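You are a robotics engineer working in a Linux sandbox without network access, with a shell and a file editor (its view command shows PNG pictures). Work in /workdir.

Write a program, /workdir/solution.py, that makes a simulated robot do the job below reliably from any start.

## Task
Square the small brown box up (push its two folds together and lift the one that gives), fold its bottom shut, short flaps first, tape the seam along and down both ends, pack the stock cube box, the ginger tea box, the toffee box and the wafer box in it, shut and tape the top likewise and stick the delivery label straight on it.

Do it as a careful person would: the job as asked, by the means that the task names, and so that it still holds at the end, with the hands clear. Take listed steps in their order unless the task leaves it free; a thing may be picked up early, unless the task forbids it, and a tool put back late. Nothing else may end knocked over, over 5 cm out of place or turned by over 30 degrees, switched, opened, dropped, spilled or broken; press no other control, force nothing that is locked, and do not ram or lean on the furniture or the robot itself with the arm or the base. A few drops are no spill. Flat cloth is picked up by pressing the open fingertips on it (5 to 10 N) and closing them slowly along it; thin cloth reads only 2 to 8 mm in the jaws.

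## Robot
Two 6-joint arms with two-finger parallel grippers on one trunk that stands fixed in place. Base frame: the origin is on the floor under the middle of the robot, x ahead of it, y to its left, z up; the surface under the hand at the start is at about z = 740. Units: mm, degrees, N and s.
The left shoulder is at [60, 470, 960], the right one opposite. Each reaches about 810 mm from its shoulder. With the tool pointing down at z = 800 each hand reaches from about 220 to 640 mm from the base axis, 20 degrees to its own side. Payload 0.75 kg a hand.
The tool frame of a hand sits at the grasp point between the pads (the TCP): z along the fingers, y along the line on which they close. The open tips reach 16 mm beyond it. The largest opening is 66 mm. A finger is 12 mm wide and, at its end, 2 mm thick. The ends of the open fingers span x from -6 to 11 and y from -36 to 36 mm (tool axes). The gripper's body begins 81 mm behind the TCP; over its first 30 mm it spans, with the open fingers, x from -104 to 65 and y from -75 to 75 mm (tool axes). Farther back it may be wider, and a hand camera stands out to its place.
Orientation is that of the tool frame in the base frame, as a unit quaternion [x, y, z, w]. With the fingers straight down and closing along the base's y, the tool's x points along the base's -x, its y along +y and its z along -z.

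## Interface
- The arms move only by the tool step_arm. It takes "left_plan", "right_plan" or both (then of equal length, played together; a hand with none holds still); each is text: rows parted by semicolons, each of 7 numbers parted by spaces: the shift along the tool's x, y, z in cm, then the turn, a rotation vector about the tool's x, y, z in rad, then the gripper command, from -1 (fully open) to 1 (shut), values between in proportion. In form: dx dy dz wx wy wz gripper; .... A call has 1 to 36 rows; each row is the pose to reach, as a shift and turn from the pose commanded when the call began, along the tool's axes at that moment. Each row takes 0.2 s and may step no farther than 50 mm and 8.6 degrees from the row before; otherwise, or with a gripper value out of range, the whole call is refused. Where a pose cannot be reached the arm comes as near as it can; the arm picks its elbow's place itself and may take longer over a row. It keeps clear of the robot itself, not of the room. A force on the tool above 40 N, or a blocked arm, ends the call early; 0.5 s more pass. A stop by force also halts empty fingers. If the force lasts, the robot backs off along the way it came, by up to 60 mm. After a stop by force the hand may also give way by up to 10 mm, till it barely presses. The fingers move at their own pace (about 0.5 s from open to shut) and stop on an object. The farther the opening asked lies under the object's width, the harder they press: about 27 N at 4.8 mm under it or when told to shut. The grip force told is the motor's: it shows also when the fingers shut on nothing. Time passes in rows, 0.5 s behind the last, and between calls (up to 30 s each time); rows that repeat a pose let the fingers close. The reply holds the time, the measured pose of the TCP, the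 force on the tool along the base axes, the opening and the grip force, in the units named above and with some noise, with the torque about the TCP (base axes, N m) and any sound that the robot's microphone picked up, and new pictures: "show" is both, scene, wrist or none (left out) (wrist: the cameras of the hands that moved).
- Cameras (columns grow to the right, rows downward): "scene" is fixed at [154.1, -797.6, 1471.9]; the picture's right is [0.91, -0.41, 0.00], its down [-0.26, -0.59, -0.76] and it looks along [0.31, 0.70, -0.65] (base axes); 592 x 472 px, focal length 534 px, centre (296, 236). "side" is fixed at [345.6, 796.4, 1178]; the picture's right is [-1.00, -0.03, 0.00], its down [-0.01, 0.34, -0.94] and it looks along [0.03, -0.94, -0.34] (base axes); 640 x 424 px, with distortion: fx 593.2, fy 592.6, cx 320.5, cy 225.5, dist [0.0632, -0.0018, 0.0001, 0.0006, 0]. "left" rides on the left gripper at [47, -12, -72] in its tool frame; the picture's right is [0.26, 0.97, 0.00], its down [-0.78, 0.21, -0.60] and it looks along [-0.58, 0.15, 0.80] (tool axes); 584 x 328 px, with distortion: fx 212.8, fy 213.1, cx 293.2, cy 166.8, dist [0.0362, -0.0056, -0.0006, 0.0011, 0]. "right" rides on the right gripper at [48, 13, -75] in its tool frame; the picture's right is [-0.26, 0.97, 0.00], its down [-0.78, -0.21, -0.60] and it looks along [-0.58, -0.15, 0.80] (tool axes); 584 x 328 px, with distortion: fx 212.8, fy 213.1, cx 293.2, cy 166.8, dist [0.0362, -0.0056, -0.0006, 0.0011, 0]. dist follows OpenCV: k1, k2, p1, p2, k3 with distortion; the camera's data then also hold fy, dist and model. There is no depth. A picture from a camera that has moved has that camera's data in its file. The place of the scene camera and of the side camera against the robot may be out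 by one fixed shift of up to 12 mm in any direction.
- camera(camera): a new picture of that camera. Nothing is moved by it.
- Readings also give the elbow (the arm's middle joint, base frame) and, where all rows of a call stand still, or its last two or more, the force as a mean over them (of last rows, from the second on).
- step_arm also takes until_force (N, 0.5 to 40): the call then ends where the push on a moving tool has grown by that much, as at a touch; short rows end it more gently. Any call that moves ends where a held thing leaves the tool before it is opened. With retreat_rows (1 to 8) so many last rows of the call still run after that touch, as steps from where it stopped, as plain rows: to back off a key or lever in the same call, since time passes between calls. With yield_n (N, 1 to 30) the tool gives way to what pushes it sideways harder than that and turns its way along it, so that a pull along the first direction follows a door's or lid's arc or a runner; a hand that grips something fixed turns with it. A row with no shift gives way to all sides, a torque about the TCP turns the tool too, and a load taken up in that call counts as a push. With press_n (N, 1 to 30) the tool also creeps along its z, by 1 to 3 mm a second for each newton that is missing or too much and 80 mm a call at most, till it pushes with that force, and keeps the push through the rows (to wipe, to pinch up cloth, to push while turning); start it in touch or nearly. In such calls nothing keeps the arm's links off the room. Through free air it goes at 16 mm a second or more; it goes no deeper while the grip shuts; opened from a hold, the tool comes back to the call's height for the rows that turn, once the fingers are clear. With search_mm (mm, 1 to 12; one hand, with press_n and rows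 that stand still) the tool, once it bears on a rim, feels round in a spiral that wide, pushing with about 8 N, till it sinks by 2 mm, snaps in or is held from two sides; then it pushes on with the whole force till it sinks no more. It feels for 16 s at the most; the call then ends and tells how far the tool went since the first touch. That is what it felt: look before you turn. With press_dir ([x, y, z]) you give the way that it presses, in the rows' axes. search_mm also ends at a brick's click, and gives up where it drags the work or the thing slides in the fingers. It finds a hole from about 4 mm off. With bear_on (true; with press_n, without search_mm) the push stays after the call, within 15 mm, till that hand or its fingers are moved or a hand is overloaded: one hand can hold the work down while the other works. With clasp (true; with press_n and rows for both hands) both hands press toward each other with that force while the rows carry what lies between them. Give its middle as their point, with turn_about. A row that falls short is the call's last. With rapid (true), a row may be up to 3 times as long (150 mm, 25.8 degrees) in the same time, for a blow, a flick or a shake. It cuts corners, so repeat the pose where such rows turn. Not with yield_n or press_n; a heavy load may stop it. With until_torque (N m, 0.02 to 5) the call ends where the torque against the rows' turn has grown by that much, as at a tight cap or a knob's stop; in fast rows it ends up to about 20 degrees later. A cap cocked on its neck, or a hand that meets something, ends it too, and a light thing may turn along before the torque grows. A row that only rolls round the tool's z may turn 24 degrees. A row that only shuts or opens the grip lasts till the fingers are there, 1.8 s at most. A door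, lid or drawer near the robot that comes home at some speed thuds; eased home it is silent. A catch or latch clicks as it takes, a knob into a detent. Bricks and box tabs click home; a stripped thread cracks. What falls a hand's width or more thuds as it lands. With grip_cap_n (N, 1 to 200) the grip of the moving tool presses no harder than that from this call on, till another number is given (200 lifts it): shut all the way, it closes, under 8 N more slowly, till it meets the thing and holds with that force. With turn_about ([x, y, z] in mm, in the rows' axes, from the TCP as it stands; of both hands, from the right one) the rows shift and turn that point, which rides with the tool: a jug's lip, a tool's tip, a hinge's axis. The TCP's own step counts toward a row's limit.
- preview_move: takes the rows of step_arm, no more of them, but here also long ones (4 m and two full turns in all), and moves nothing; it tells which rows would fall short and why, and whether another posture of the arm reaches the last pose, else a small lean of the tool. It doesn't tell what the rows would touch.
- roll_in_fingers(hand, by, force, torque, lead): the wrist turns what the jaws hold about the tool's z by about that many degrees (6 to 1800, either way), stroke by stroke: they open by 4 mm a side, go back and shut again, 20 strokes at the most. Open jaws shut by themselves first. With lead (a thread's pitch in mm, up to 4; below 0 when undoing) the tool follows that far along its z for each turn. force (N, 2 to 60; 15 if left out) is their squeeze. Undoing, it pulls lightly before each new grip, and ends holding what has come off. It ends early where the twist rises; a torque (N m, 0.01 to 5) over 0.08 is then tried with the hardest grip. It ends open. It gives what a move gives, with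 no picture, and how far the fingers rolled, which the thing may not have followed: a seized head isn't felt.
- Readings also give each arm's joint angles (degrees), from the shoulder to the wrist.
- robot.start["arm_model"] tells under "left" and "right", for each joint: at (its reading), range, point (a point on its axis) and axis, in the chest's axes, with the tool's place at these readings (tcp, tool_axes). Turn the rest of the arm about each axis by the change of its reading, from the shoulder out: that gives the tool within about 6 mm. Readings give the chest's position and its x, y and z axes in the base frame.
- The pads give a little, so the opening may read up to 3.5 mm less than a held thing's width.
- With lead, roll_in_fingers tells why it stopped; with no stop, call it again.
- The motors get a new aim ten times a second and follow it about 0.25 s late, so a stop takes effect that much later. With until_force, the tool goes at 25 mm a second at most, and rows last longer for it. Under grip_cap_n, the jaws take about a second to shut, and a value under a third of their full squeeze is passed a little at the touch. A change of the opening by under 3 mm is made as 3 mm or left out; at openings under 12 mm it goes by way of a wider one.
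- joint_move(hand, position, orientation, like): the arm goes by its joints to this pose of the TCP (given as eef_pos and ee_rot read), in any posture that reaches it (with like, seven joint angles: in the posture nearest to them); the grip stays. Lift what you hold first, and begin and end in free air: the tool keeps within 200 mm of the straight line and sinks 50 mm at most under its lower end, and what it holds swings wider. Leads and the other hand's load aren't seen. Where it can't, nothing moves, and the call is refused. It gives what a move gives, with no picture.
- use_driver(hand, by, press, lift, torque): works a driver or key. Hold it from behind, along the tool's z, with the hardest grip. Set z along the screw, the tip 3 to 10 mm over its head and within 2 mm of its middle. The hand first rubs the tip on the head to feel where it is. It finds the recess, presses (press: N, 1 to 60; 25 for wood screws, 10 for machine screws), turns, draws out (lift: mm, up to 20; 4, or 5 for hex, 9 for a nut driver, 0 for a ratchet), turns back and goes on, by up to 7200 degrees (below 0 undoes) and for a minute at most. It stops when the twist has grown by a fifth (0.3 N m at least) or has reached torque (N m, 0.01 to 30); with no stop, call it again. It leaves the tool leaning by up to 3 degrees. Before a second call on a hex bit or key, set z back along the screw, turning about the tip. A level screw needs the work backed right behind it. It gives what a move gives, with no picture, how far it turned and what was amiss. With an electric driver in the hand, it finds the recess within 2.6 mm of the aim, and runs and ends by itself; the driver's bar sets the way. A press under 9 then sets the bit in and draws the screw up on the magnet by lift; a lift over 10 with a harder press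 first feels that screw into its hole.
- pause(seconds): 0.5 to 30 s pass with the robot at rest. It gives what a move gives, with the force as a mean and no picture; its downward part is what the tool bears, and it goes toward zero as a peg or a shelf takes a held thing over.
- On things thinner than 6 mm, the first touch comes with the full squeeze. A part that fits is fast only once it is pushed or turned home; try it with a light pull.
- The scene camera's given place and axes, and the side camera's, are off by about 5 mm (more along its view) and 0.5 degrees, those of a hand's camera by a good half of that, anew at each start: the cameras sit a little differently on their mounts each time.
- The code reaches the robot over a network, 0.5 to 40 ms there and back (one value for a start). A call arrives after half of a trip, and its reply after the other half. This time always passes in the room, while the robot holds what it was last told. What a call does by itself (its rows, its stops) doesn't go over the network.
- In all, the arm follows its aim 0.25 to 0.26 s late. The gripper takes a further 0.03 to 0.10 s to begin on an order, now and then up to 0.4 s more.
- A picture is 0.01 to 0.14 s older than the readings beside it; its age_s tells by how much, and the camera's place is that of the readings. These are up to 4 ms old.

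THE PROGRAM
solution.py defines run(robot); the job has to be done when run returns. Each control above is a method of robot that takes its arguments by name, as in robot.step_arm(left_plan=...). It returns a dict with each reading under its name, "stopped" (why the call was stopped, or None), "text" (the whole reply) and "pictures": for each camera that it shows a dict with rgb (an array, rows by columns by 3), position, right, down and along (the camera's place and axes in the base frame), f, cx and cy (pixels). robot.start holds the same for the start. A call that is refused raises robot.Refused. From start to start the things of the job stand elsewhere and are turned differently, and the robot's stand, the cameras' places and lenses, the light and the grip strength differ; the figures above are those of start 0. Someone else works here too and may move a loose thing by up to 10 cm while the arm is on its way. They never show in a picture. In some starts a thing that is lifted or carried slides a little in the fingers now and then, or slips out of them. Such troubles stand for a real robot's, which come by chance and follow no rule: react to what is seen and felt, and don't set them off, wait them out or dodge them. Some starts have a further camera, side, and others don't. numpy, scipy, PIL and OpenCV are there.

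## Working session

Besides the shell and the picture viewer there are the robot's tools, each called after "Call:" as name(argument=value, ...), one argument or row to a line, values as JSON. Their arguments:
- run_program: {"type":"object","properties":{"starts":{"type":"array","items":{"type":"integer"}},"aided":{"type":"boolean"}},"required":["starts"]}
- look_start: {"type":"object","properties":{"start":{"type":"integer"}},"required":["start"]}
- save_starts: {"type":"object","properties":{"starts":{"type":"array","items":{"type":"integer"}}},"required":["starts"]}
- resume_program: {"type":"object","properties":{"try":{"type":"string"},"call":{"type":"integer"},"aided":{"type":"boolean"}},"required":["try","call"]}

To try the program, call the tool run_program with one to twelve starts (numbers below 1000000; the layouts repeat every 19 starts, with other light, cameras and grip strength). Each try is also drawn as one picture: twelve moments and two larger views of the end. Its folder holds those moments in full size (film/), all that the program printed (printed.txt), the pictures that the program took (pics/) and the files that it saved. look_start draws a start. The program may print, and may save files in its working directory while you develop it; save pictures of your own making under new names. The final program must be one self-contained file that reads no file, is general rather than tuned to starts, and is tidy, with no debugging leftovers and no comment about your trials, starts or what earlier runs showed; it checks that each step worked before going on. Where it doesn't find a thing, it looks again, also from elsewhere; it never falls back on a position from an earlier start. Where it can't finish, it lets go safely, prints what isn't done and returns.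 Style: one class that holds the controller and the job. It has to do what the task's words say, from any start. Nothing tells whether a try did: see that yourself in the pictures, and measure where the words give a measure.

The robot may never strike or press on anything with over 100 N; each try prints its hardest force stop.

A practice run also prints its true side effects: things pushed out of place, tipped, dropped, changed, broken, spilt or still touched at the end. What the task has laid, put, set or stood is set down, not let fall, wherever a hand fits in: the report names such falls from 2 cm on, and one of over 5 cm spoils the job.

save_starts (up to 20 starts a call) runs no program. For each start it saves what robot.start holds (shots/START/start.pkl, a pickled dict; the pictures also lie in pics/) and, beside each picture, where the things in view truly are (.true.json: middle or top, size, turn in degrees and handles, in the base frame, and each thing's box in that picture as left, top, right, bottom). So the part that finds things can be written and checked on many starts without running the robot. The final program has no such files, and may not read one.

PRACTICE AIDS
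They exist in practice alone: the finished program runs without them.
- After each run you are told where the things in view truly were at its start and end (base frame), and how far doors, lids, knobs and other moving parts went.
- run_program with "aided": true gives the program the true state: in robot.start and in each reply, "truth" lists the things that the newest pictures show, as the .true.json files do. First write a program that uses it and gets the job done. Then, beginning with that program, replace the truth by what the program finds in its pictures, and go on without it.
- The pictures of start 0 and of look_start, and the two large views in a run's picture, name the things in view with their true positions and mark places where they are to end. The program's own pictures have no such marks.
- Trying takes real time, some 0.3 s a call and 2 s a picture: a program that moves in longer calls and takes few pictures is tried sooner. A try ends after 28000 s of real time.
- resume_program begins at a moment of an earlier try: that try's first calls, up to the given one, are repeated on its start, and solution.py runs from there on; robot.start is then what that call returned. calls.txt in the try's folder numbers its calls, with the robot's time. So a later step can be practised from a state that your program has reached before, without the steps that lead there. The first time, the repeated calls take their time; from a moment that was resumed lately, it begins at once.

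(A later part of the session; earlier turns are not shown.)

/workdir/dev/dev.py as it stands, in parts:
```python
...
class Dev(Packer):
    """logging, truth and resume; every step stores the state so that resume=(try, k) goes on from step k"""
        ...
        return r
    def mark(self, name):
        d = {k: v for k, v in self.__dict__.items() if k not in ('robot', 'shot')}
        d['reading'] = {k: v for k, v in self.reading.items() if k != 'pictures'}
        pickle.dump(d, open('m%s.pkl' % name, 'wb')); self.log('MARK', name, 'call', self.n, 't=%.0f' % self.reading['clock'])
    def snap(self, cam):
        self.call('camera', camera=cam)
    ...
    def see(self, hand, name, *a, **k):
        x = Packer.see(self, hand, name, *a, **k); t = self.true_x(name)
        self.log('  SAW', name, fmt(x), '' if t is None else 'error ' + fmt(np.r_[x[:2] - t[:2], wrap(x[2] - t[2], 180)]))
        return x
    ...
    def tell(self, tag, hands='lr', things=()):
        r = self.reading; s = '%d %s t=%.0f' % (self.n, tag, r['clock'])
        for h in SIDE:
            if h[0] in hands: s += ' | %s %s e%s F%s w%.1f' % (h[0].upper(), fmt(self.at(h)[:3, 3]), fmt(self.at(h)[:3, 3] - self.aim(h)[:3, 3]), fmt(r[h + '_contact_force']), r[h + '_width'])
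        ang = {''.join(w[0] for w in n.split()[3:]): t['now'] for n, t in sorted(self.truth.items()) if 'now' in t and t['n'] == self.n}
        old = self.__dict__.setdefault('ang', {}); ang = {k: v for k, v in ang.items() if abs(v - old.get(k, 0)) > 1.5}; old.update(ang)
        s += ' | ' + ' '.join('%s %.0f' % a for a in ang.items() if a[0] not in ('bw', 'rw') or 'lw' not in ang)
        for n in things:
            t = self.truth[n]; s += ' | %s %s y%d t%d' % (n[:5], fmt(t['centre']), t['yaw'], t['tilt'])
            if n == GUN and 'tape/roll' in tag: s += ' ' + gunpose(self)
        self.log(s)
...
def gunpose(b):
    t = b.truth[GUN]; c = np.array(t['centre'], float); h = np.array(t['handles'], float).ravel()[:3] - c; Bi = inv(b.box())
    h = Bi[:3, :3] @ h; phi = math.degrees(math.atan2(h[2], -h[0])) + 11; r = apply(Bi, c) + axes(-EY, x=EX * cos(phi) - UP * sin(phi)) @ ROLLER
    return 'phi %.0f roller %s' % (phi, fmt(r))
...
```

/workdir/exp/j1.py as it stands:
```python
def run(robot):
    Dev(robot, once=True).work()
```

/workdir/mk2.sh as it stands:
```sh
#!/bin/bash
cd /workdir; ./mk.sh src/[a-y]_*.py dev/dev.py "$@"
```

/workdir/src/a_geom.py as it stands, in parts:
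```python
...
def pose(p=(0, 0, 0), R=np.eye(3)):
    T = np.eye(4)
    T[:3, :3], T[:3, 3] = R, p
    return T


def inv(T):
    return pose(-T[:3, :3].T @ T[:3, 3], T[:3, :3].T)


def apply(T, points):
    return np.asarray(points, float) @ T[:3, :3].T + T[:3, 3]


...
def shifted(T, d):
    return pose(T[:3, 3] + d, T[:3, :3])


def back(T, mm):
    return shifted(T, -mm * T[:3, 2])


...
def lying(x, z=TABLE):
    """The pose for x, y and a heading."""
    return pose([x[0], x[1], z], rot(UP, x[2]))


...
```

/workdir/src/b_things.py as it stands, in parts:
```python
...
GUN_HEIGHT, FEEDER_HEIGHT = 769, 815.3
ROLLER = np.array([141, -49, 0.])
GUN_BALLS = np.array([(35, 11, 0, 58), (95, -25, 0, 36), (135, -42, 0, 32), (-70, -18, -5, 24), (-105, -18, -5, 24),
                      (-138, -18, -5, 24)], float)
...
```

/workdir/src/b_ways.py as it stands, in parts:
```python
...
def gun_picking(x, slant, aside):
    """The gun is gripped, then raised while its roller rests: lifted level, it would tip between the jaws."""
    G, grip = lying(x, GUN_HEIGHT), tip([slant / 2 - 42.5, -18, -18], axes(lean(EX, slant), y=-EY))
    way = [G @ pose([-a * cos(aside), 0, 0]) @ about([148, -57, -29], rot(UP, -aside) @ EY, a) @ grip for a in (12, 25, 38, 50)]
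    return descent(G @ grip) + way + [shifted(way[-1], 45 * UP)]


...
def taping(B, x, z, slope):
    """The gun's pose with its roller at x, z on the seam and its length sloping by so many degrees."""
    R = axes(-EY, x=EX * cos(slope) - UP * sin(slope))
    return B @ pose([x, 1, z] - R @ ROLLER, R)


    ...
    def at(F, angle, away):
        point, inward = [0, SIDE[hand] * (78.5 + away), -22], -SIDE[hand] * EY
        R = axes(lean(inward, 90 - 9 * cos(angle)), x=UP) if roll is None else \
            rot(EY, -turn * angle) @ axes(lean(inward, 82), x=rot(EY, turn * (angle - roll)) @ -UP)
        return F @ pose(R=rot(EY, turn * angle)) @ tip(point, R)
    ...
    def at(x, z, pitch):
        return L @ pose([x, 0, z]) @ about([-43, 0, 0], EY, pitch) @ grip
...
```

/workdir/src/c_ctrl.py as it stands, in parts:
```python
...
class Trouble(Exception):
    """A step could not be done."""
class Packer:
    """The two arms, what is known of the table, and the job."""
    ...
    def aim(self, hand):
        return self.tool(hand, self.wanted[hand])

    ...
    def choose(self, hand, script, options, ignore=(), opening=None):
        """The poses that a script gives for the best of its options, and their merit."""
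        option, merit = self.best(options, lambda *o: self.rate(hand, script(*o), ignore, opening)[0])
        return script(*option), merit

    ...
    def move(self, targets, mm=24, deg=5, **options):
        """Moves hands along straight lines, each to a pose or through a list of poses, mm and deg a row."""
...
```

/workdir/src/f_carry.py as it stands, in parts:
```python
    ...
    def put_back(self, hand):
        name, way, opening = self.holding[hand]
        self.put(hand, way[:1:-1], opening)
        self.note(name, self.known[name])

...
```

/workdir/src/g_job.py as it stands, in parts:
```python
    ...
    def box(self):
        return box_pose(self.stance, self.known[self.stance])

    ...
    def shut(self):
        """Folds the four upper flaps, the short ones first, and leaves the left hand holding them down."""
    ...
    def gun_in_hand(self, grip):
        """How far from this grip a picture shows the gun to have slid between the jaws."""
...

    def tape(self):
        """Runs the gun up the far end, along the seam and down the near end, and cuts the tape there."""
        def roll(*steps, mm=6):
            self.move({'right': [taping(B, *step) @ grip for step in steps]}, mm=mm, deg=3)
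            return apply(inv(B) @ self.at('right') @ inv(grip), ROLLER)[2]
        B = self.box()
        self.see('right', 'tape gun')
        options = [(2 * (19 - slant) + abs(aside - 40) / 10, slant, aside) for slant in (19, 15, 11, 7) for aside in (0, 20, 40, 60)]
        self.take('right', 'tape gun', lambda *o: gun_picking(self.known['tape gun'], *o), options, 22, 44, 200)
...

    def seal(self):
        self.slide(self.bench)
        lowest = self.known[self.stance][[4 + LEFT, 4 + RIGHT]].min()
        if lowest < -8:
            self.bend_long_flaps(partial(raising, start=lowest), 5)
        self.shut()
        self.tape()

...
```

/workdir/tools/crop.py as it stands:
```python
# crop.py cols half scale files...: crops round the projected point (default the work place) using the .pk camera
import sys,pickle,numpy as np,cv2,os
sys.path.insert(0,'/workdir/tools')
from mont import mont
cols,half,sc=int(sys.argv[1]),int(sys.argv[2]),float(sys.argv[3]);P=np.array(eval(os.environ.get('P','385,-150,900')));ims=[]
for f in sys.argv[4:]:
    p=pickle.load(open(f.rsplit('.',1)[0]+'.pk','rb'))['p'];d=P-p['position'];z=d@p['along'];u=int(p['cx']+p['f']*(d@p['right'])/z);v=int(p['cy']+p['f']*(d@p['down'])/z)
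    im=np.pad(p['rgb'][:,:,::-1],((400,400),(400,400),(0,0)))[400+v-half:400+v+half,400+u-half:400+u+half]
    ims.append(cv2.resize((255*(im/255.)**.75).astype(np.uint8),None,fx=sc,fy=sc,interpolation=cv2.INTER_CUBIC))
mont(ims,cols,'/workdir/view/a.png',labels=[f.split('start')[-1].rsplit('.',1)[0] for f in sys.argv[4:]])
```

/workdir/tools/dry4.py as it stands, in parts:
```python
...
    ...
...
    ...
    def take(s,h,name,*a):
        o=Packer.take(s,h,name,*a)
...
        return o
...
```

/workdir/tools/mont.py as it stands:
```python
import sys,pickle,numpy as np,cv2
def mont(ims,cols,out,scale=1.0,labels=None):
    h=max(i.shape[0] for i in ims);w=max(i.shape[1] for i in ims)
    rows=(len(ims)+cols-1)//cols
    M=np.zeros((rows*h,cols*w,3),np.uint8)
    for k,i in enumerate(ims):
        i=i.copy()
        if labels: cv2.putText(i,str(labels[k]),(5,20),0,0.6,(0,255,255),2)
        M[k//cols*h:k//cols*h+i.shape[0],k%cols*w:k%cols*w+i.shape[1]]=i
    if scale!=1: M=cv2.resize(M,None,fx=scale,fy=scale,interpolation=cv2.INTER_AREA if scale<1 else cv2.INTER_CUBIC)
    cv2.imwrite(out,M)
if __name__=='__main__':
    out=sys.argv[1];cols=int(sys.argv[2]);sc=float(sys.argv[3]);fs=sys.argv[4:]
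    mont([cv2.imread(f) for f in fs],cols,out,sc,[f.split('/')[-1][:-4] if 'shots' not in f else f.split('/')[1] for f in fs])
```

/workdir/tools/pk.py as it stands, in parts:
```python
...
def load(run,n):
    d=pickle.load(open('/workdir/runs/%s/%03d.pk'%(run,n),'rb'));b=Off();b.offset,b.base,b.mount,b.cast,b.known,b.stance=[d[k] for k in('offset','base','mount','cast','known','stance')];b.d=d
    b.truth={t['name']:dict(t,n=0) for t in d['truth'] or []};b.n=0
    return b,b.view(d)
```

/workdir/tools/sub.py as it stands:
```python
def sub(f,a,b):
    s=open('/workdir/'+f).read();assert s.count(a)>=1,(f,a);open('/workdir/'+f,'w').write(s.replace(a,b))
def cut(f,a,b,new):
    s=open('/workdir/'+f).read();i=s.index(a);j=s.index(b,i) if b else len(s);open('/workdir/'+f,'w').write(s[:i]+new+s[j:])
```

```bash
cd /workdir && cat > tools/full.py <<'EOF'
# full.py cols scale files.pk -> view/a.png
import sys,pickle,numpy as np,cv2,os
sys.path.insert(0,'/workdir/tools')
from mont import mont
cols,sc=int(sys.argv[1]),float(sys.argv[2]);ims=[]
for f in sys.argv[3:]:
    p=pickle.load(open(f,'rb'))['p'];im=p['rgb'][:,:,::-1]
    ims.append(cv2.resize((255*(im/255.)**.8).astype(np.uint8),None,fx=sc,fy=sc,interpolation=cv2.INTER_CUBIC))
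mont(ims,cols,'/workdir/view/a.png',labels=[f.split('start')[-1].rsplit('.',1)[0] for f in sys.argv[3:]])
EOF
P=385,-150,870 python3 tools/crop.py 2 110 2.5 runs/046_start1/146.pk runs/046_start4/151.pk; ls runs/046_start4 | grep -v pk; ls runs/046_start4/film
```

```text
calls.txt
film
film.png
log.txt
pics
printed.txt
solution.py
00_0s.png
01_33s.png
02_61s.png
03_91s.png
04_136s.png
05_176s.png
06_207s.png
07_260s.png
08_332s.png
09_427s.png
10_506s.png
11_588s.png
```

View /workdir/view/a.png

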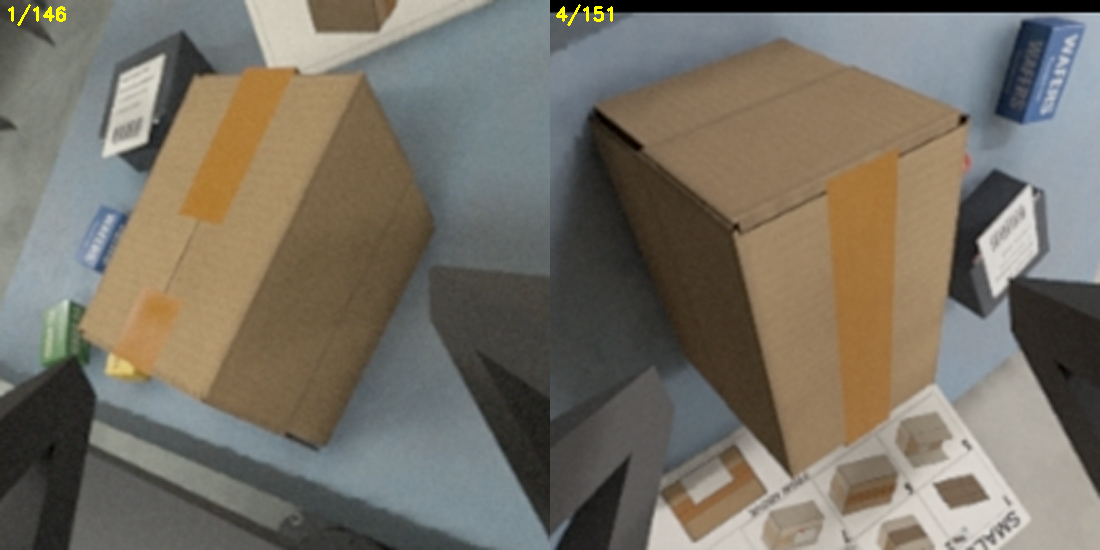

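```bash
cd /workdir && ./lg 046_start1 119 145; ls exp; cat exp/e25.py | head -60; grep -v '^ *$' runs/037_start14/printed.txt | cut -c1-260 | head -50
```

```text
fit 119 tape/take/confirm:1133 [ 441. -520.1 26.3] hits [106] of [178] doubt 0.1
120 tape/take:1134 | R [410 -555 765] e[-2 0 0] F[0 0 2] w43.7
121 tape/take/jaws:1135 | R [411 -555 765] e[-1 0 -1] F[0 1 1] w21.8
fit 122 tape/gun_in_hand:1452 [0.9 5. 1.9] hits [47] of [114] doubt 0.2
123 tape:1455 | R [442 -603 896] e[-2 -2 -3] F[0 0 -7] w21.8 | red t [475 -566 894] y36 t50
124 tape/reach/travel:866 | R [526 -699 1149] e[-1 1 -1] F[-5 0 -6] w21.8 | red t [553 -678 1112] y11 t74
125 tape/reach/travel:866 | R [622 -207 1139] e[0 -1 -6] F[-6 -2 -6] w21.8 | red t [636 -210 1095] y63 t96
126 tape/reach/travel:866 | R [549 -155 1105] e[0 0 -6] F[-6 -1 -4] w21.8 | red t [568 -158 1063] y-18 t89
fit 127 tape/gun_in_hand:1458 [0.9 5.1 0.9] hits [41] of [83] doubt 0.3
128 tape/roll:1444 | R [527 -152 1034] e[0 0 -9] F[5 1 -4] w21.8 | red t [546 -156 992] y-36 t88 phi 86 roller [133 4 -18]
129 tape/roll:1444 | R [505 -152 1037] e[5 -4 -6] F[10 0 -4] w22.4 | red t [526 -156 996] y-19 t88 phi 81 roller [125 1 -17]
130 tape/roll:1444 | R [505 -152 1087] e[5 -4 -9] F[4 0 -8] w22.4 | red t [526 -155 1046] y-18 t89 phi 82 roller [124 2 33]
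> 130 heard: rip
131 tape/roll:1444 | R [436 -138 1119] e[0 0 9] F[4 1 4] w25.7 | red t [465 -142 1081] y-11 t88 phi 70 roller [91 6 65]
> 131 heard: rip
132 tape:1467 | L [427 -77 934] e[2 -4 25] F[2 -2 13] w65.8
> 132 heard: rip
133 tape/roll:1444 | R [236 -106 1095] e[2 0 1] F[4 3 -1] w24.2 | red t [275 -113 1070] y-10 t86 phi 48 roller [-45 5 66]
> 133 heard: rip, rip, rip
134 tape/roll:1444 | R [145 -90 1025] e[0 2 9] F[-1 2 8] w26.5 | red t [188 -99 1023] y-11 t83 phi 18 roller [-72 5 66]
> 134 heard: snap, rip, rip
135 tape:1472 | R [100 -84 1051] e[0 1 -4] F[0 0 -8] w22.9 | red t [139 -97 1026] y-15 t88
> 135 heard: rip
136 tape:1473 | L [439 9 1008] e[1 1 -6] F[6 -6 0] w65.8
137 tape/put_back/put/reach/travel:866 | R [197 -88 1149] e[1 1 -5] F[-2 -3 -7] w21.8 | red t [153 -79 1121] y160 t72
> 137 heard: snap
138 tape/put_back/put/reach/travel:866 | R [554 -322 975] e[-3 0 -4] F[-5 0 -4] w21.8 | red t [577 -283 1001] y40 t35
139 tape/put_back/put/reach/travel:866 | R [443 -603 899] e[-1 -2 0] F[-1 0 -3] w21.8 | red t [479 -563 893] y39 t52
140 tape/put_back/put:1145 | R [412 -563 791] e[-2 -2 -1] F[4 0 -5] w21.8 | red t [448 -523 794] y27 t12
141 tape/put_back/put/settle:1146 | R [413 -562 791] e[-1 0 0] F[1 -1 -5] w21.8
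142 tape/put_back/put:1147 | R [412 -556 765] e[-1 -2 0] F[0 0 0] w21.8 | red t [446 -516 770] y27 t1
143 tape/put_back/put/jaws:1149 | R [412 -556 765] e[0 -2 0] F[0 0 2] w43.9
144 tape/put_back/put:1150 | R [411 -554 872] e[-1 0 -3] F[-1 1 -3] w43.9
MARK 4 call 144
c1.py
e1.py
e10.py
e11.py
e12.py
e13.py
e14.py
e15.py
e16.py
e17.py
e18.py
e19.py
e2.py
e20.py
e21.py
e22.py
e23.py
e24.py
e25.py
e26.py
e27.py
e28.py
e29.py
e3.py
e30.py
e31.py
e4.py
e5.py
e6.py
e7.py
e8.py
e9.py
j1.py
def run(robot):
    b = Dev(robot, 14, resume=('036_start14', 'corner')); live = hasattr(robot, 'camera')
    B, H = b.B, b.H
    g = lambda *a: gun_at(B, *a) @ H
    roller = lambda: apply(inv(B) @ b.at('right') @ inv(H), ROLLER).round()
    def go(*P, mm=6):
        b.move({'right': [g(*p, 3) for p in P]}, mm=mm, deg=3); b.tell('%s fk%s ' % (P[-1], roller()) + gunpose(b), 'r', [BOX])
    go((-122, 62, 40), (-120, 50, 40), (-114, 40, 40), (-114, 12, 40)); b.mark('down')
    for phi in (48, 56, 64, 72): go((-114, 10, phi)); b.snap('side')
    go((-150, 10, 72)); b.snap('side'); go((-160, 40, 72)); b.mark('cut')
    b.move({'left': back(b.aim('left'), 120)})
    lookat(b, 'left', apply(B, [-113, 0, 30]), [(.7, -1, -.5), (.5, -1, -.5), (.5, -1, -1)])
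  > 97 heard: rip
97 (-114, 12, 40) fk[-122. 4. 4.] phi 44 roller [-127. -0. -5.] t=230 | R [ 150 -127 1014] e[-2 1 -3] F[-5 0 0] w22.1 | bbf 90 btf 1 bw 90 fbf 90 rbf 90 rw 90 | small [387 -67 866] y178 t90 []
MARK down call 97 t=230
  > 98 heard: snap
98 (-114, 10, 48) fk[-122. 3. 2.] phi 51 roller [-126. -1. -6.] t=232 | R [ 170 -128 1025] e[-3 1 -6] F[-1 2 -8] w22.1 | bbf 90 bw 90 fbf 90 rbf 90 rw 90 | small [387 -66 866] y178 t90 []
100 (-114, 10, 56) fk[-126. 5. 4.] phi 60 roller [-131. 0. -3.] t=233 | R [ 190 -128 1040] e[-6 1 -3] F[-6 -1 -2] w22.1 | bbf 90 bw 90 fbf 90 rbf 90 rw 90 | small [387 -66 866] y178 t90 []
102 (-114, 10, 64) fk[-129. 10. 9.] phi 68 roller [-137. 4. 3.] t=235 | R [ 212 -126 1053] e[-8 4 1] F[-10 -2 2] w22.1 | bbf 90 bw 90 fbf 90 rbf 90 rw 90 | small [387 -66 866] y178 t90 []
104 (-114, 10, 72) fk[-130. 10. 13.] phi 78 roller [-144. 4. 8.] t=236 | R [ 236 -128 1061] e[-8 4 4] F[-10 -2 4] w22.4 | bbf 90 bw 90 fbf 90 rbf 90 rw 90 | small [387 -66 866] y178 t90 []
106 (-150, 10, 72) fk[-153. 2. 4.] phi 77 roller [-168. -1. -3.] t=238 | R [ 208 -129 1051] e[-1 1 -6] F[ 4 3 -3] w22.4 | bbf 90 bw 90 fbf 90 rbf 90 rw 90 | small [387 -66 866] y178 t90 []
108 (-160, 40, 72) fk[-164. 1. 34.] phi 77 roller [-178. -1. 28.] t=240 | R [ 197 -129 1081] e[-1 1 -6] F[ 2 1 -7] w22.4 | bbf 90 bw 90 fbf 90 rbf 90 rw 90 | small [387 -66 866] y178 t90 []
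MARK cut call 108 t=240
look 43 [ 62  17 123 150  38 -57]
```

```bash
cd /workdir && ls runs/037_start14 runs/036_start14 | head -60; python3 tools/full.py 2 1.2 runs/046_start1/115.pk runs/046_start1/119.pk runs/046_start1/122.pk runs/046_start1/127.pk
```

```text
runs/036_start14:
097_left.pk
097_left.png
101_side.pk
101_side.png
106_side.pk
106_side.png
108_side.pk
108_side.png
112_left.pk
112_left.png
calls.txt
corner.pkl
cut.pkl
down.pkl
film
film.png
half.pkl
moves.txt
pics
printed.txt
solution.py

runs/037_start14:
099_side.pk
099_side.png
101_side.pk
101_side.png
103_side.pk
103_side.png
105_side.pk
105_side.png
107_side.pk
107_side.png
111_left.pk
111_left.png
calls.txt
cut.pkl
down.pkl
film
film.png
moves.txt
pics
printed.txt
solution.py
```

View /workdir/view/a.png

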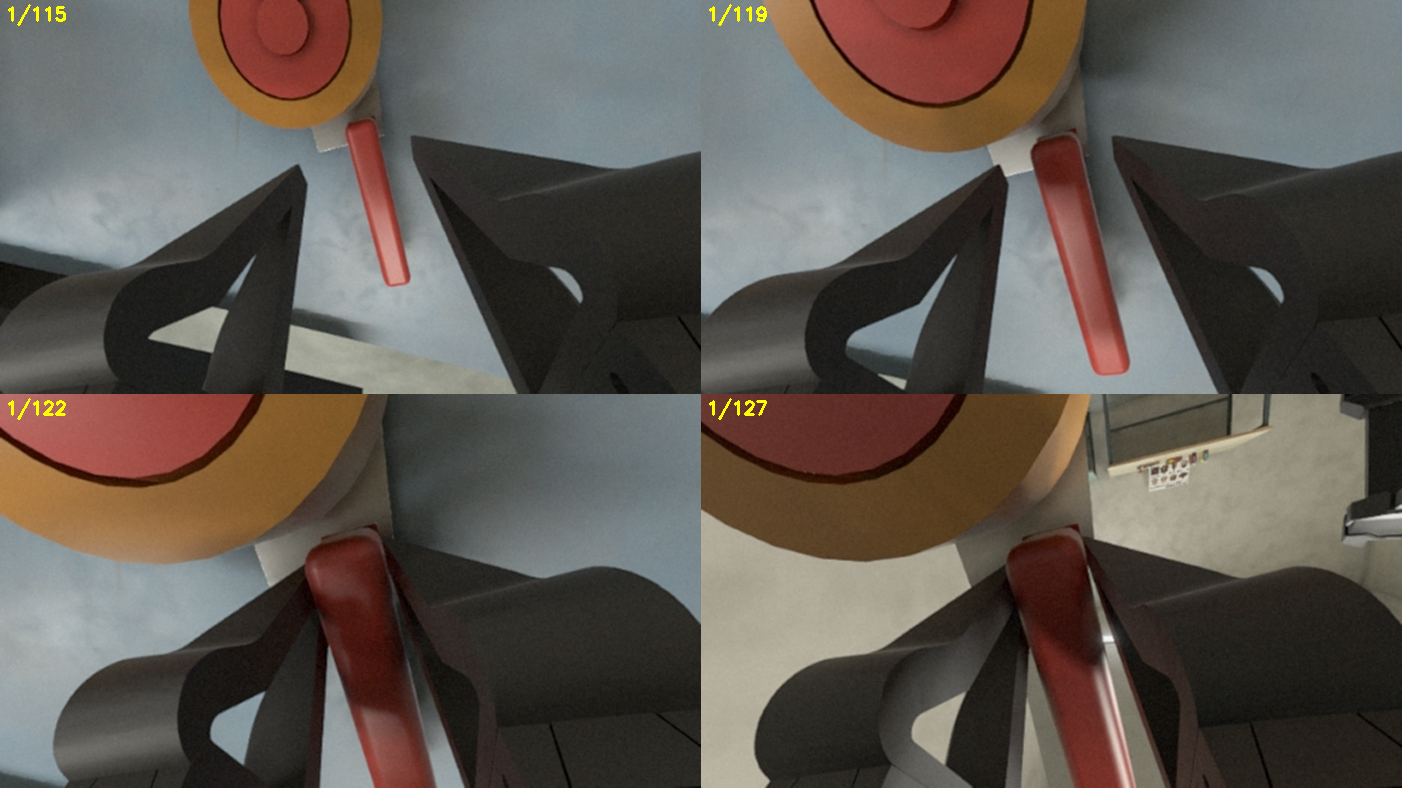

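```bash
cd /workdir && python3 - <<'EOF'
import pickle,cv2,numpy as np,sys
sys.path.insert(0,'tools')
from mont import mont
def im(f):
    p=pickle.load(open(f,'rb'))['p'];return (255*(p['rgb'][:,:,::-1]/255.)**.75).astype(np.uint8)
a=im('runs/046_start1/113.pk');b=im('runs/046_start4/113.pk')
c=im('runs/037_start14/099_side.pk');d=im('runs/037_start14/111_left.pk')
mont([cv2.resize(a,None,fx=1.25,fy=1.25),cv2.resize(b,None,fx=1.25,fy=1.25),cv2.resize(c[40:245,200:565],None,fx=2,fy=2),cv2.resize(d,None,fx=1.25,fy=1.25)],2,'view/a.png')
EOF
```

```text
Traceback (most recent call last):
  File "<stdin>", line 6, in <module>
  File "<stdin>", line 5, in im
FileNotFoundError: [Errno 2] No such file or directory: 'runs/046_start4/113.pk'
```

View /workdir/view/a.png

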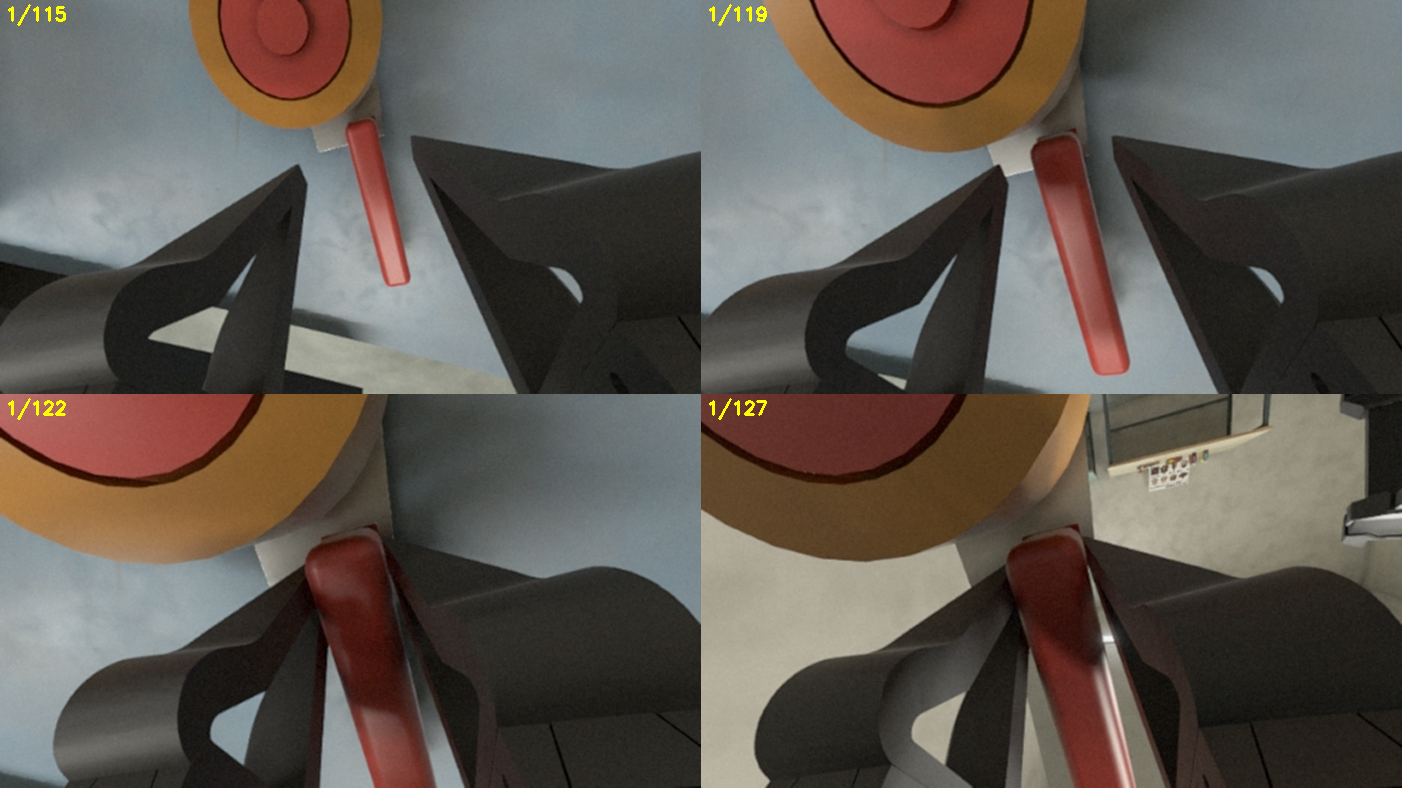

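```bash
cd /workdir && python3 - <<'EOF'
import pickle,cv2,numpy as np,sys
sys.path.insert(0,'tools')
from mont import mont
def im(f):
    p=pickle.load(open(f,'rb'))['p'];return (255*(p['rgb'][:,:,::-1]/255.)**.75).astype(np.uint8)
a=im('runs/046_start1/113.pk');b=im('runs/046_start4/112.pk')
c=im('runs/037_start14/099_side.pk');d=im('runs/037_start14/111_left.pk')
mont([cv2.resize(a,None,fx=1.25,fy=1.25),cv2.resize(b,None,fx=1.25,fy=1.25),cv2.resize(c[40:245,200:565],None,fx=2,fy=2),cv2.resize(d,None,fx=1.25,fy=1.25)],2,'view/a.png')
EOF
ls runs/046_start4/1[01]*.pk; ls view | head -80
```

```text
runs/046_start4/101.pk
runs/046_start4/110.pk
runs/046_start4/112.pk
runs/046_start4/115.pk
runs/046_start4/119.pk
a.png
b.png
cal.pkl
kp.pkl
mask_004_start14_left.png
mask_004_start14_right.png
mask_004_start4_left.png
mask_004_start4_right.png
mask_004_start9_left.png
mask_004_start9_right.png
pnp.pkl
s1.png
s2.png
```

View /workdir/view/a.png

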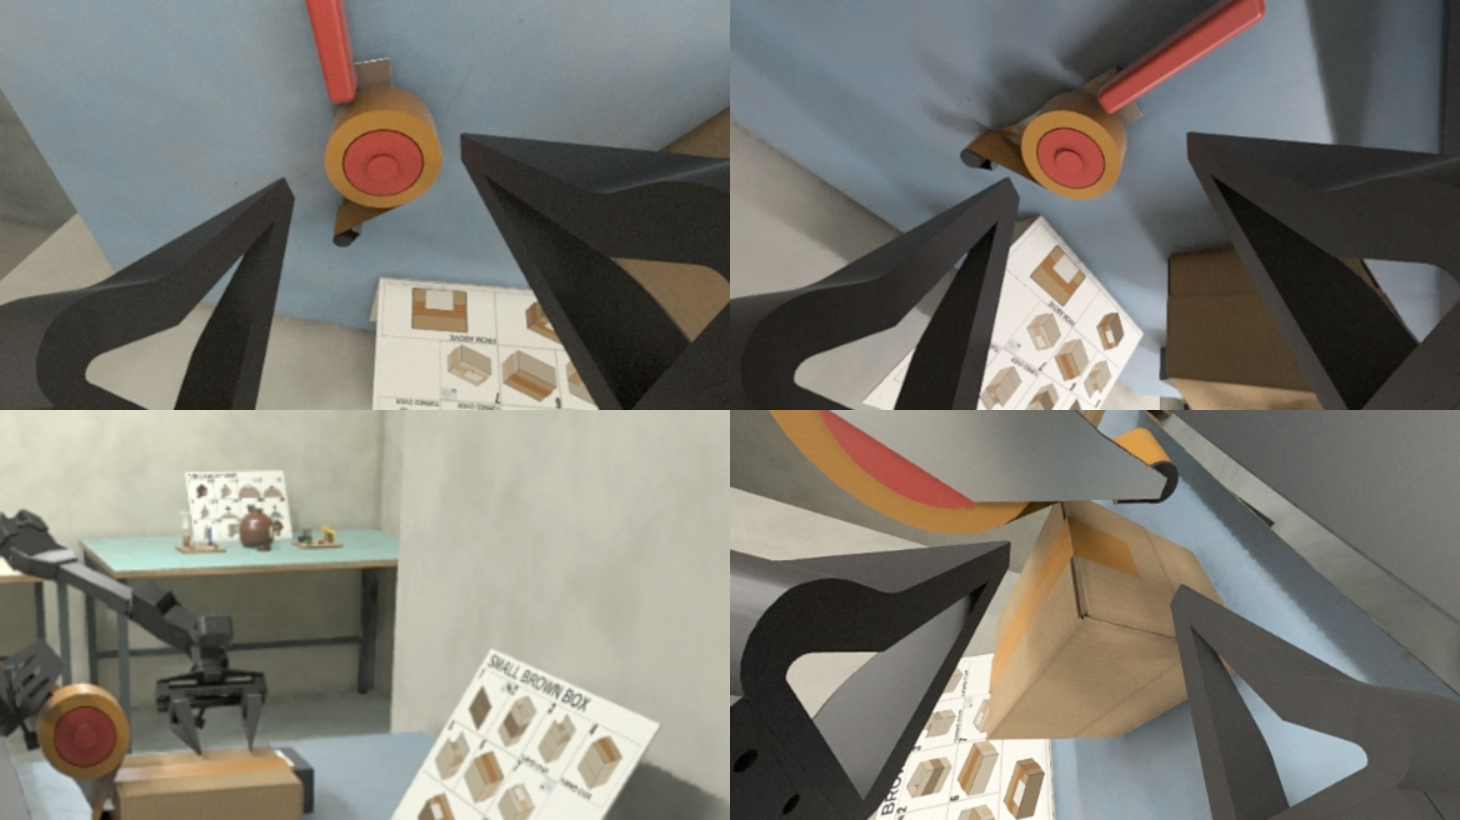

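```bash
cd /workdir && python3 - <<'EOF'
import pickle,cv2,numpy as np,sys
sys.path.insert(0,'tools')
from mont import mont
def im(f):
    p=pickle.load(open(f,'rb'))['p'];return (255*(p['rgb'][:,:,::-1]/255.)**.6).astype(np.uint8)
a=im('runs/046_start1/113.pk');b=im('runs/046_start4/112.pk')
c=im('runs/036_start14/112_left.pk');d=im('runs/037_start14/111_left.pk');e=im('runs/036_start14/097_left.pk')
z=lambda i,u,v,h:cv2.resize(i[max(0,v-h):v+h,u-h:u+h],(400,400),interpolation=cv2.INTER_CUBIC)
mont([z(a,290,170,40),z(b,215,120,40),z(d,320,55,50),z(c,292,164,164),z(e,292,164,164)],3,'view/a.png')
EOF
grep -n -i "blade\|cut" exp/*.py | head -20; python3 -c "
import json;d=json.load(open('/workdir/shots/14/pics/000_scene.true.json'))
for t in (d if isinstance(d,list) else d['things']):
    if 'gun' in t['name'] or 'tape' in t['name']: print(t)"
```

```text
exp/e24.py:15:    b.snap('side'); go((-150, -15, 72)); b.snap('side'); go((-150, 20, 72)); b.mark('cut')
exp/e25.py:10:    go((-150, 10, 72)); b.snap('side'); go((-160, 40, 72)); b.mark('cut')
exp/e26.py:4:    b = Dev(robot, 14, resume=('037_start14', 'cut')); live = hasattr(robot, 'camera')
```

View /workdir/view/a.png

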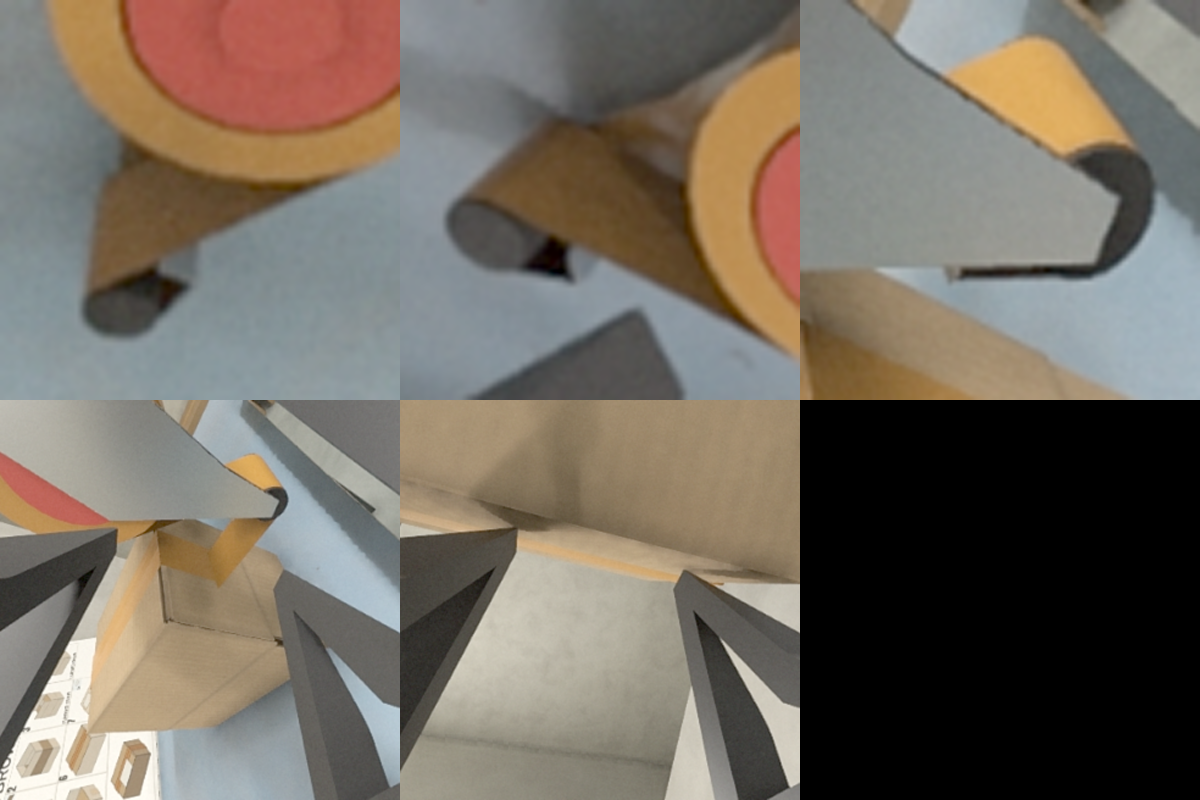

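```bash
cd /workdir && ./lg 046_start10 112 140 | tail -12; ./lg 046_start4 96 113; grep MARK runs/046_start{1,4,10}/log.txt | head -20; python3 - <<'EOF'
import re
for s in (1,4,10):
    L=open('/workdir/runs/046_start%d/calls.txt'%s).read().split('\n');print(L[120][:200])
EOF
```

```text
fit 113 tape/see/fit:1035 [ 425.8 -494. 2.9] hits [85] of [99] doubt 0.4
SAW tape gun [426 -494 3] error [3 3 0]
fit 116 tape/take/see/fit:1035 [ 426.6 -494.2 3.2] hits [132] of [135] doubt 0.1
SAW tape gun [427 -494 3] error [4 3 0]
118 tape/take:1131 | R [387 -517 809] e[0 -2 2] F[2 0 2] w43.8
119 tape/take/settle:1132 | R [386 -515 805] e[-1 -1 -2] F[0 0 1] w43.8
fit 120 tape/take/confirm:1133 [ 427.1 -494.5 3.3] hits [127] of [181] doubt 0.1
121 tape/take:1134 | R [385 -515 764] e[-2 0 -2] F[0 0 1] w43.8
122 tape/take/jaws:1135 | R [386 -515 763] e[-1 -1 -2] F[-1 -2 3] w21.7 | red t [423 -499 769] y4 t0
> 122 stopped in row 1 (right hand): the force on the tool passed its limit at 40 N (the readings are from after the stop); the commanded pose is now the measured one
TROUBLE 122 shut and tape its bottom Trouble('a move ended early: stopped in row 1 (right hand): the force on the tool passed its limit at 40 N (the readings are from after the stop); the commanded pose is now the measured one') ['seal:1485', 'tape:1449', 'take:1135', 'jaws:877', 'play:810']
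96 shut:1411 | L [378 -135 986] e[1 2 10] F[-3 6 6] | btf 2 fbf 38 | small [377 -80 866] y171 t90
97 shut:1412 | R [343 -182 1026] e[-1 1 -4] F[1 0 -2] | lbf 88 rbf 83
98 shut:1413 | L [375 -161 927] e[1 0 8] F[-3 4 5] | btf 0 fbf 90 ftf 4 rbf 90 | small [377 -74 866] y171 t90
99 shut:1414 | L [351 72 1076] e[1 -1 -4] F[4 -3 0] | fbf 43 ftf 1 rbf 84
fit 101 shut/see/fit:1035 [ 367.8 -145.7 -7.7 3.5 86. 42.5 85. -2.4] hits [104] of [126] doubt 0.4
SAW inverted [368 -146 -8 3 86 42 85 -2] error [5 3 1]
104 shut/fold:1383 | R [399 -240 1002] e[0 -1 0] F[0 1 2]
105 shut/fold:1384 | R [409 -178 935] e[2 2 8] F[1 1 9] | bbf 90 btf -2 fbf 37 lw 90 rbf 90 | small [376 -68 866] y170 t90
107 shut:1423 | L [349 -138 935] e[3 -3 25] F[2 -2 14] | fbf 90
108 shut:1424 | R [405 -239 1021] e[-2 1 -6] F[0 1 -3] | btf 1 | small [376 -71 866] y170 t90
fit 110 shut/see/fit:1035 [ 371.2 -140.8 -10.1 1.3 82.6 93. 84.6 111.4] hits [123] of [135] doubt 0.4
SAW inverted [371 -141 -10 1 83 93 85 111] error [9 5 0]
fit 112 tape/see/fit:1035 [ 426.2 -486.4 0.1] hits [84] of [98] doubt 0.4
SAW tape gun [426 -486 0] error [9 6 0]
runs/046_start1/log.txt:MARK 0 call 0 t=0
runs/046_start1/log.txt:MARK 1 call 49 t=135
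runs/046_start1/log.txt:MARK 2 call 68 t=198
runs/046_start1/log.txt:MARK 3 call 79 t=230
runs/046_start1/log.txt:MARK 4 call 144 t=431
runs/046_start1/log.txt:MARK 5 call 158 t=472
runs/046_start4/log.txt:MARK 0 call 0 t=0
runs/046_start4/log.txt:MARK 1 call 48 t=140
runs/046_start4/log.txt:MARK 2 call 67 t=197
runs/046_start4/log.txt:MARK 3 call 77 t=225
runs/046_start4/log.txt:MARK 4 call 149 t=451
runs/046_start4/log.txt:MARK 5 call 163 t=500
runs/046_start10/log.txt:MARK 0 call 0 t=0
runs/046_start10/log.txt:MARK 1 call 48 t=133
runs/046_start10/log.txt:MARK 2 call 67 t=189
runs/046_start10/log.txt:MARK 3 call 77 t=220
121 346.1 s step_arm
121 348.4 s step_arm
121 344.9 s step_arm
```

```bash
cd /workdir
python3 - <<'EOF'
exec(open('/workdir/tools/sub.py').read())
cut('src/g_job.py','    def tape(self):','    def seal(self):','''    def take_gun(self):
        """Brings the gun to the far end of the box, and keeps the tool's pose in the gun's frame."""
        self.see('right', 'tape gun')
        options = [(1.5 * (27 - slant) + abs(aside - 40) / 10, slant, aside) for slant in range(7, 28, 4) for aside in (0, 20, 40, 60)]
        self.take('right', 'tape gun', lambda *o: gun_picking(self.known['tape gun'], *o), options, 22, 44, 200)
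        G = lying(self.known['tape gun'], GUN_HEIGHT)
        grip = inv(G) @ self.aim('right') @ pose((inv(self.aim('right')) @ self.at('right'))[:3, 3] * [1, 0, 1])
        seat = self.gun_in_hand(grip)
        self.load['right'] = np.r_[inv(grip)[:3, 3], 4.5]
        self.held['right'] = np.column_stack([apply(inv(grip), GUN_BALLS[:, :3]), GUN_BALLS[:, 3]])
        self.move({'right': self.holding['right'][1][3:]}, mm=8, deg=3)
        outline = ((160, 60, 85), (126, -5, 85), (126, 66, 85), (70, 62, 108), (-100, 62, 108), (-126, 58, 42), (-126, 0, 42), (-150, 0, 72))
        self.reach('right', [taping(self.box(), *step) @ grip for step in outline], ('box',))
        self.grip = grip @ seat @ inv(self.gun_in_hand(grip))

    def roll(self, *steps, mm=6, deg=3):
        """Takes the gun through some steps (see taping), and gives the place of its roller in the box's frame."""
        self.move({'right': [taping(self.box(), *step) @ self.grip for step in steps]}, mm=mm, deg=deg)
        return apply(inv(self.box()) @ self.at('right') @ inv(self.grip), ROLLER)

    def tape_far(self):
        self.heard = ''
        self.roll((138, -2, 85), mm=12)
        self.roll((110, -2, 85), mm=5)
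        low = 45 - self.roll((110, 45, 85))[2]
        self.roll((112, 62 + low, 90), (100, 59, 102), (80, 59, 108), (30, 59, 108))
        if 'rip' not in self.heard:
            raise Trouble('the tape did not take')
        self.aside, _ = self.choose('left', partial(holding_aside, self.aim('left'), self.box()), [(0, 0), (4, 8), (8, 16)], ('box',))
        self.move({'left': self.aside[1:]}, mm=10)
        self.roll((-80, 59, 108))

    def tape_near(self):
        self.roll((-105, 61, 105), (-126, 63, 88), (-126, 58, 42), (-122, 47, 40), (-114, 37, 40), (-114, 14, 40), (-114, 5, 60))
        for slope in (66, 72):
            if 'snap' not in self.heard:
                self.roll((-114, 0, slope))

    def tape(self):
        """Runs the gun up the far end, along the seam and down the near end, and cuts the tape there."""
        self.take_gun()
        self.tape_far()
        self.tape_near()
        self.move({'right': [shifted(self.aim('right'), self.box()[:3, :3] @ d) for d in ([-36, 0, 0], [-46, 0, 40])]}, mm=10)
        self.move({'left': [self.aside[2], back(self.aside[2], 100)]})
        self.busy.clear()
        self.put_back('right')
        if 'snap' not in self.heard:
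            raise Trouble('the tape was not cut')

''')
sub('dev/dev.py',"    def mark(self, name):","""    chunk = 0
    def play(self, paths, **o):
        n = len(next(iter(paths.values())))
        for i in range(0, n, self.chunk or n): Packer.play(self, {h: p[i:i + (self.chunk or n)] for h, p in paths.items()}, **o)
    def mark(self, name):""")
sub('dev/dev.py',"if n == GUN and 'tape/roll' in tag: s += ' ' + gunpose(self)","if n == GUN and 'roll' in tag: s = s[:s.rindex('|') + 2] + gunpose(self)")
EOF
cat > exp/t1.py <<'EOF'
RUN = '046_start4'
def run(robot):
    b = Dev(robot, resume=(RUN, 3))
    b.shut(); b.mark('shut'); b.take_gun(); b.mark('gun'); b.tape_far(); b.mark('top')
    b.chunk = 3; b.tape_near(); b.chunk = 0
    b.move({'right': [shifted(b.aim('right'), b.box()[:3, :3] @ d) for d in ([-36, 0, 0], [-46, 0, 40], [-46, 0, 140])]}, mm=10)
    b.snap('scene')
EOF
cat tools/dry4.py | head -50; ./mk2.sh exp/j1.py; python3 tools/dry4.py 0 1 4 10 14 2>&1 | tail -30
```

```text
# dry4.py starts...: the whole job, kinematic only
import sys,os
os.environ['OMP_NUM_THREADS']=os.environ['OPENBLAS_NUM_THREADS']='1'
exec(open('/workdir/tools/ld.py').read())
LAY=pickle.load(open('/workdir/tools/layouts.pkl','rb'))
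class Dry(Packer):
    def __init__(s,st):
        class R:
            class Refused(Exception):pass
            start=pickle.load(open('/workdir/shots/%d/start.pkl'%st,'rb'))
        Packer.__init__(s,R);s.st=st;s.out=[];s.n=0;s.pics=0
    def call(s,control,**a):
        r=dict(s.reading);r['text']='clock';r['stopped']=None;n=0;s.n+=1;s.heard+='rip snap'
        for h in SIDE:
            r[h+'_joint angles']=np.insert(np.degrees(s.wanted[h]),2,0)
            if h+'_plan' in a:
                f=sys._getframe(4);r[h+'_width']=s.opening[h] or (f.f_locals['width'] if f.f_code.co_name=='take' else r[h+'_width'] if h in s.holding else 2.4)
                A=np.array([[0]*7]+[[float(v) for v in x.split()] for x in a[h+'_plan'].split(';')]);n=len(A)
                Rr=Rotation.from_rotvec(A[:,3:6]);d=np.linalg.norm(np.diff(A[:,:3],axis=0),axis=1).max()*10;t=np.degrees((Rr[:-1].inv()*Rr[1:]).magnitude()).max()
                if d>50 or t>8.6: s.out.append('STEP %s %.0f %.1f %s'%(h,d,t,f.f_code.co_name))
        r['clock']+=.2*n+.3;s.reading=r;return r
    def play(s,paths,**o):
        for h,p in paths.items():
            if len(paths)==1:
                g=s.arm_gap(h,np.array(p)).min()
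                if g<float(os.environ.get('G',-9)):s.out.append('ARMS %s %.0f'%(s.caller(),g))
            ig=('box','table','arm',sys._getframe(2).f_locals.get('name'),sys._getframe(3).f_locals.get('name'));c=s.clearance(h,np.array(p),ig,max(s.opening[h],s.reading[h+'_width']*(h in s.holding))).min()
            if c<0 and not s.caller().startswith('label'):s.out.append('HIT %s %s %.0f'%(s.caller(),min((n for n in s.solids if n not in ig),key=lambda n:s.clearance(h,np.array(p),[m for m in s.solids if m!=n]+['table','arm']).min())[:6],c))
        Packer.play(s,paths,**o)
    def caller(s):
        f=sys._getframe(2)
        while f.f_code.co_name in('move','together','both','reach','travel','jaws','settle'):f=f.f_back
        return '%s:%d'%(f.f_code.co_name,f.f_lineno)
    def survey(s):
        for n,x in LAY[s.st].items(): s.note(n,x)
    def picture(s,h):
        s.pics+=1;return dict(hand=h,joints=s.joints(h))
    def spot(s,*a,**k):return []
    def fit(s,views,name,guesses):return s.known[name],True
    def confirm(s,*a):s.pics+=1
    def gun_in_hand(s,g):s.pics+=1;return pose()
    def reach(s,hand,poses,ignore=(),*a):
        m,p=s.rate(hand,poses,ignore,*a)
        if m<float(os.environ.get('M',5)):s.out.append('%s %s m%.0f'%(s.caller(),hand[0],m)+('(e%.0f c%.0f)'%(s.ease(p),s.clearance(hand,p,(*ignore,'arm'),*a).min()) if p is not None else ''))
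        Packer.reach(s,hand,poses,ignore,*a)
    def shift_goods(s,name,*a):
        Packer.shift_goods(s,name,*a);a and s.out.append('%s->%s'%(name[:3],fmt(s.known[name][:2])))
    def take(s,h,name,*a):
        o=Packer.take(s,h,name,*a)
        if (o[0]!=19 if len(o)==2 else o[1] or abs(o[0])>24):s.out.append('%s %s%s'%(h[0],name[:3],o))
0 t195 n61 p13 cpu3 | r tap[27, 60]; take_gun:1453 r m-999; ERR shut and tape its bottom: the right hand cannot get at its work ['seal:1497', 'tape:1481', 'take_gun:1453']
1 t180 n59 p13 cpu3 | r tap[27, 40]; take_gun:1453 r m-999; ERR shut and tape its bottom: the right hand cannot get at its work ['seal:1497', 'tape:1481', 'take_gun:1453']
4 t191 n59 p13 cpu2 | r tap[27, 40]; take_gun:1453 r m-999; ERR shut and tape its bottom: the right hand cannot get at its work ['seal:1497', 'tape:1481', 'take_gun:1453']
10 t182 n59 p13 cpu2 | r tap[27, 40]; take_gun:1453 r m-999; ERR shut and tape its bottom: the right hand cannot get at its work ['seal:1497', 'tape:1481', 'take_gun:1453']
14 t187 n60 p13 cpu2 | r tap[27, 40]; take_gun:1453 r m-999; ERR shut and tape its bottom: the right hand cannot get at its work ['seal:1497', 'tape:1481', 'take_gun:1453']
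```

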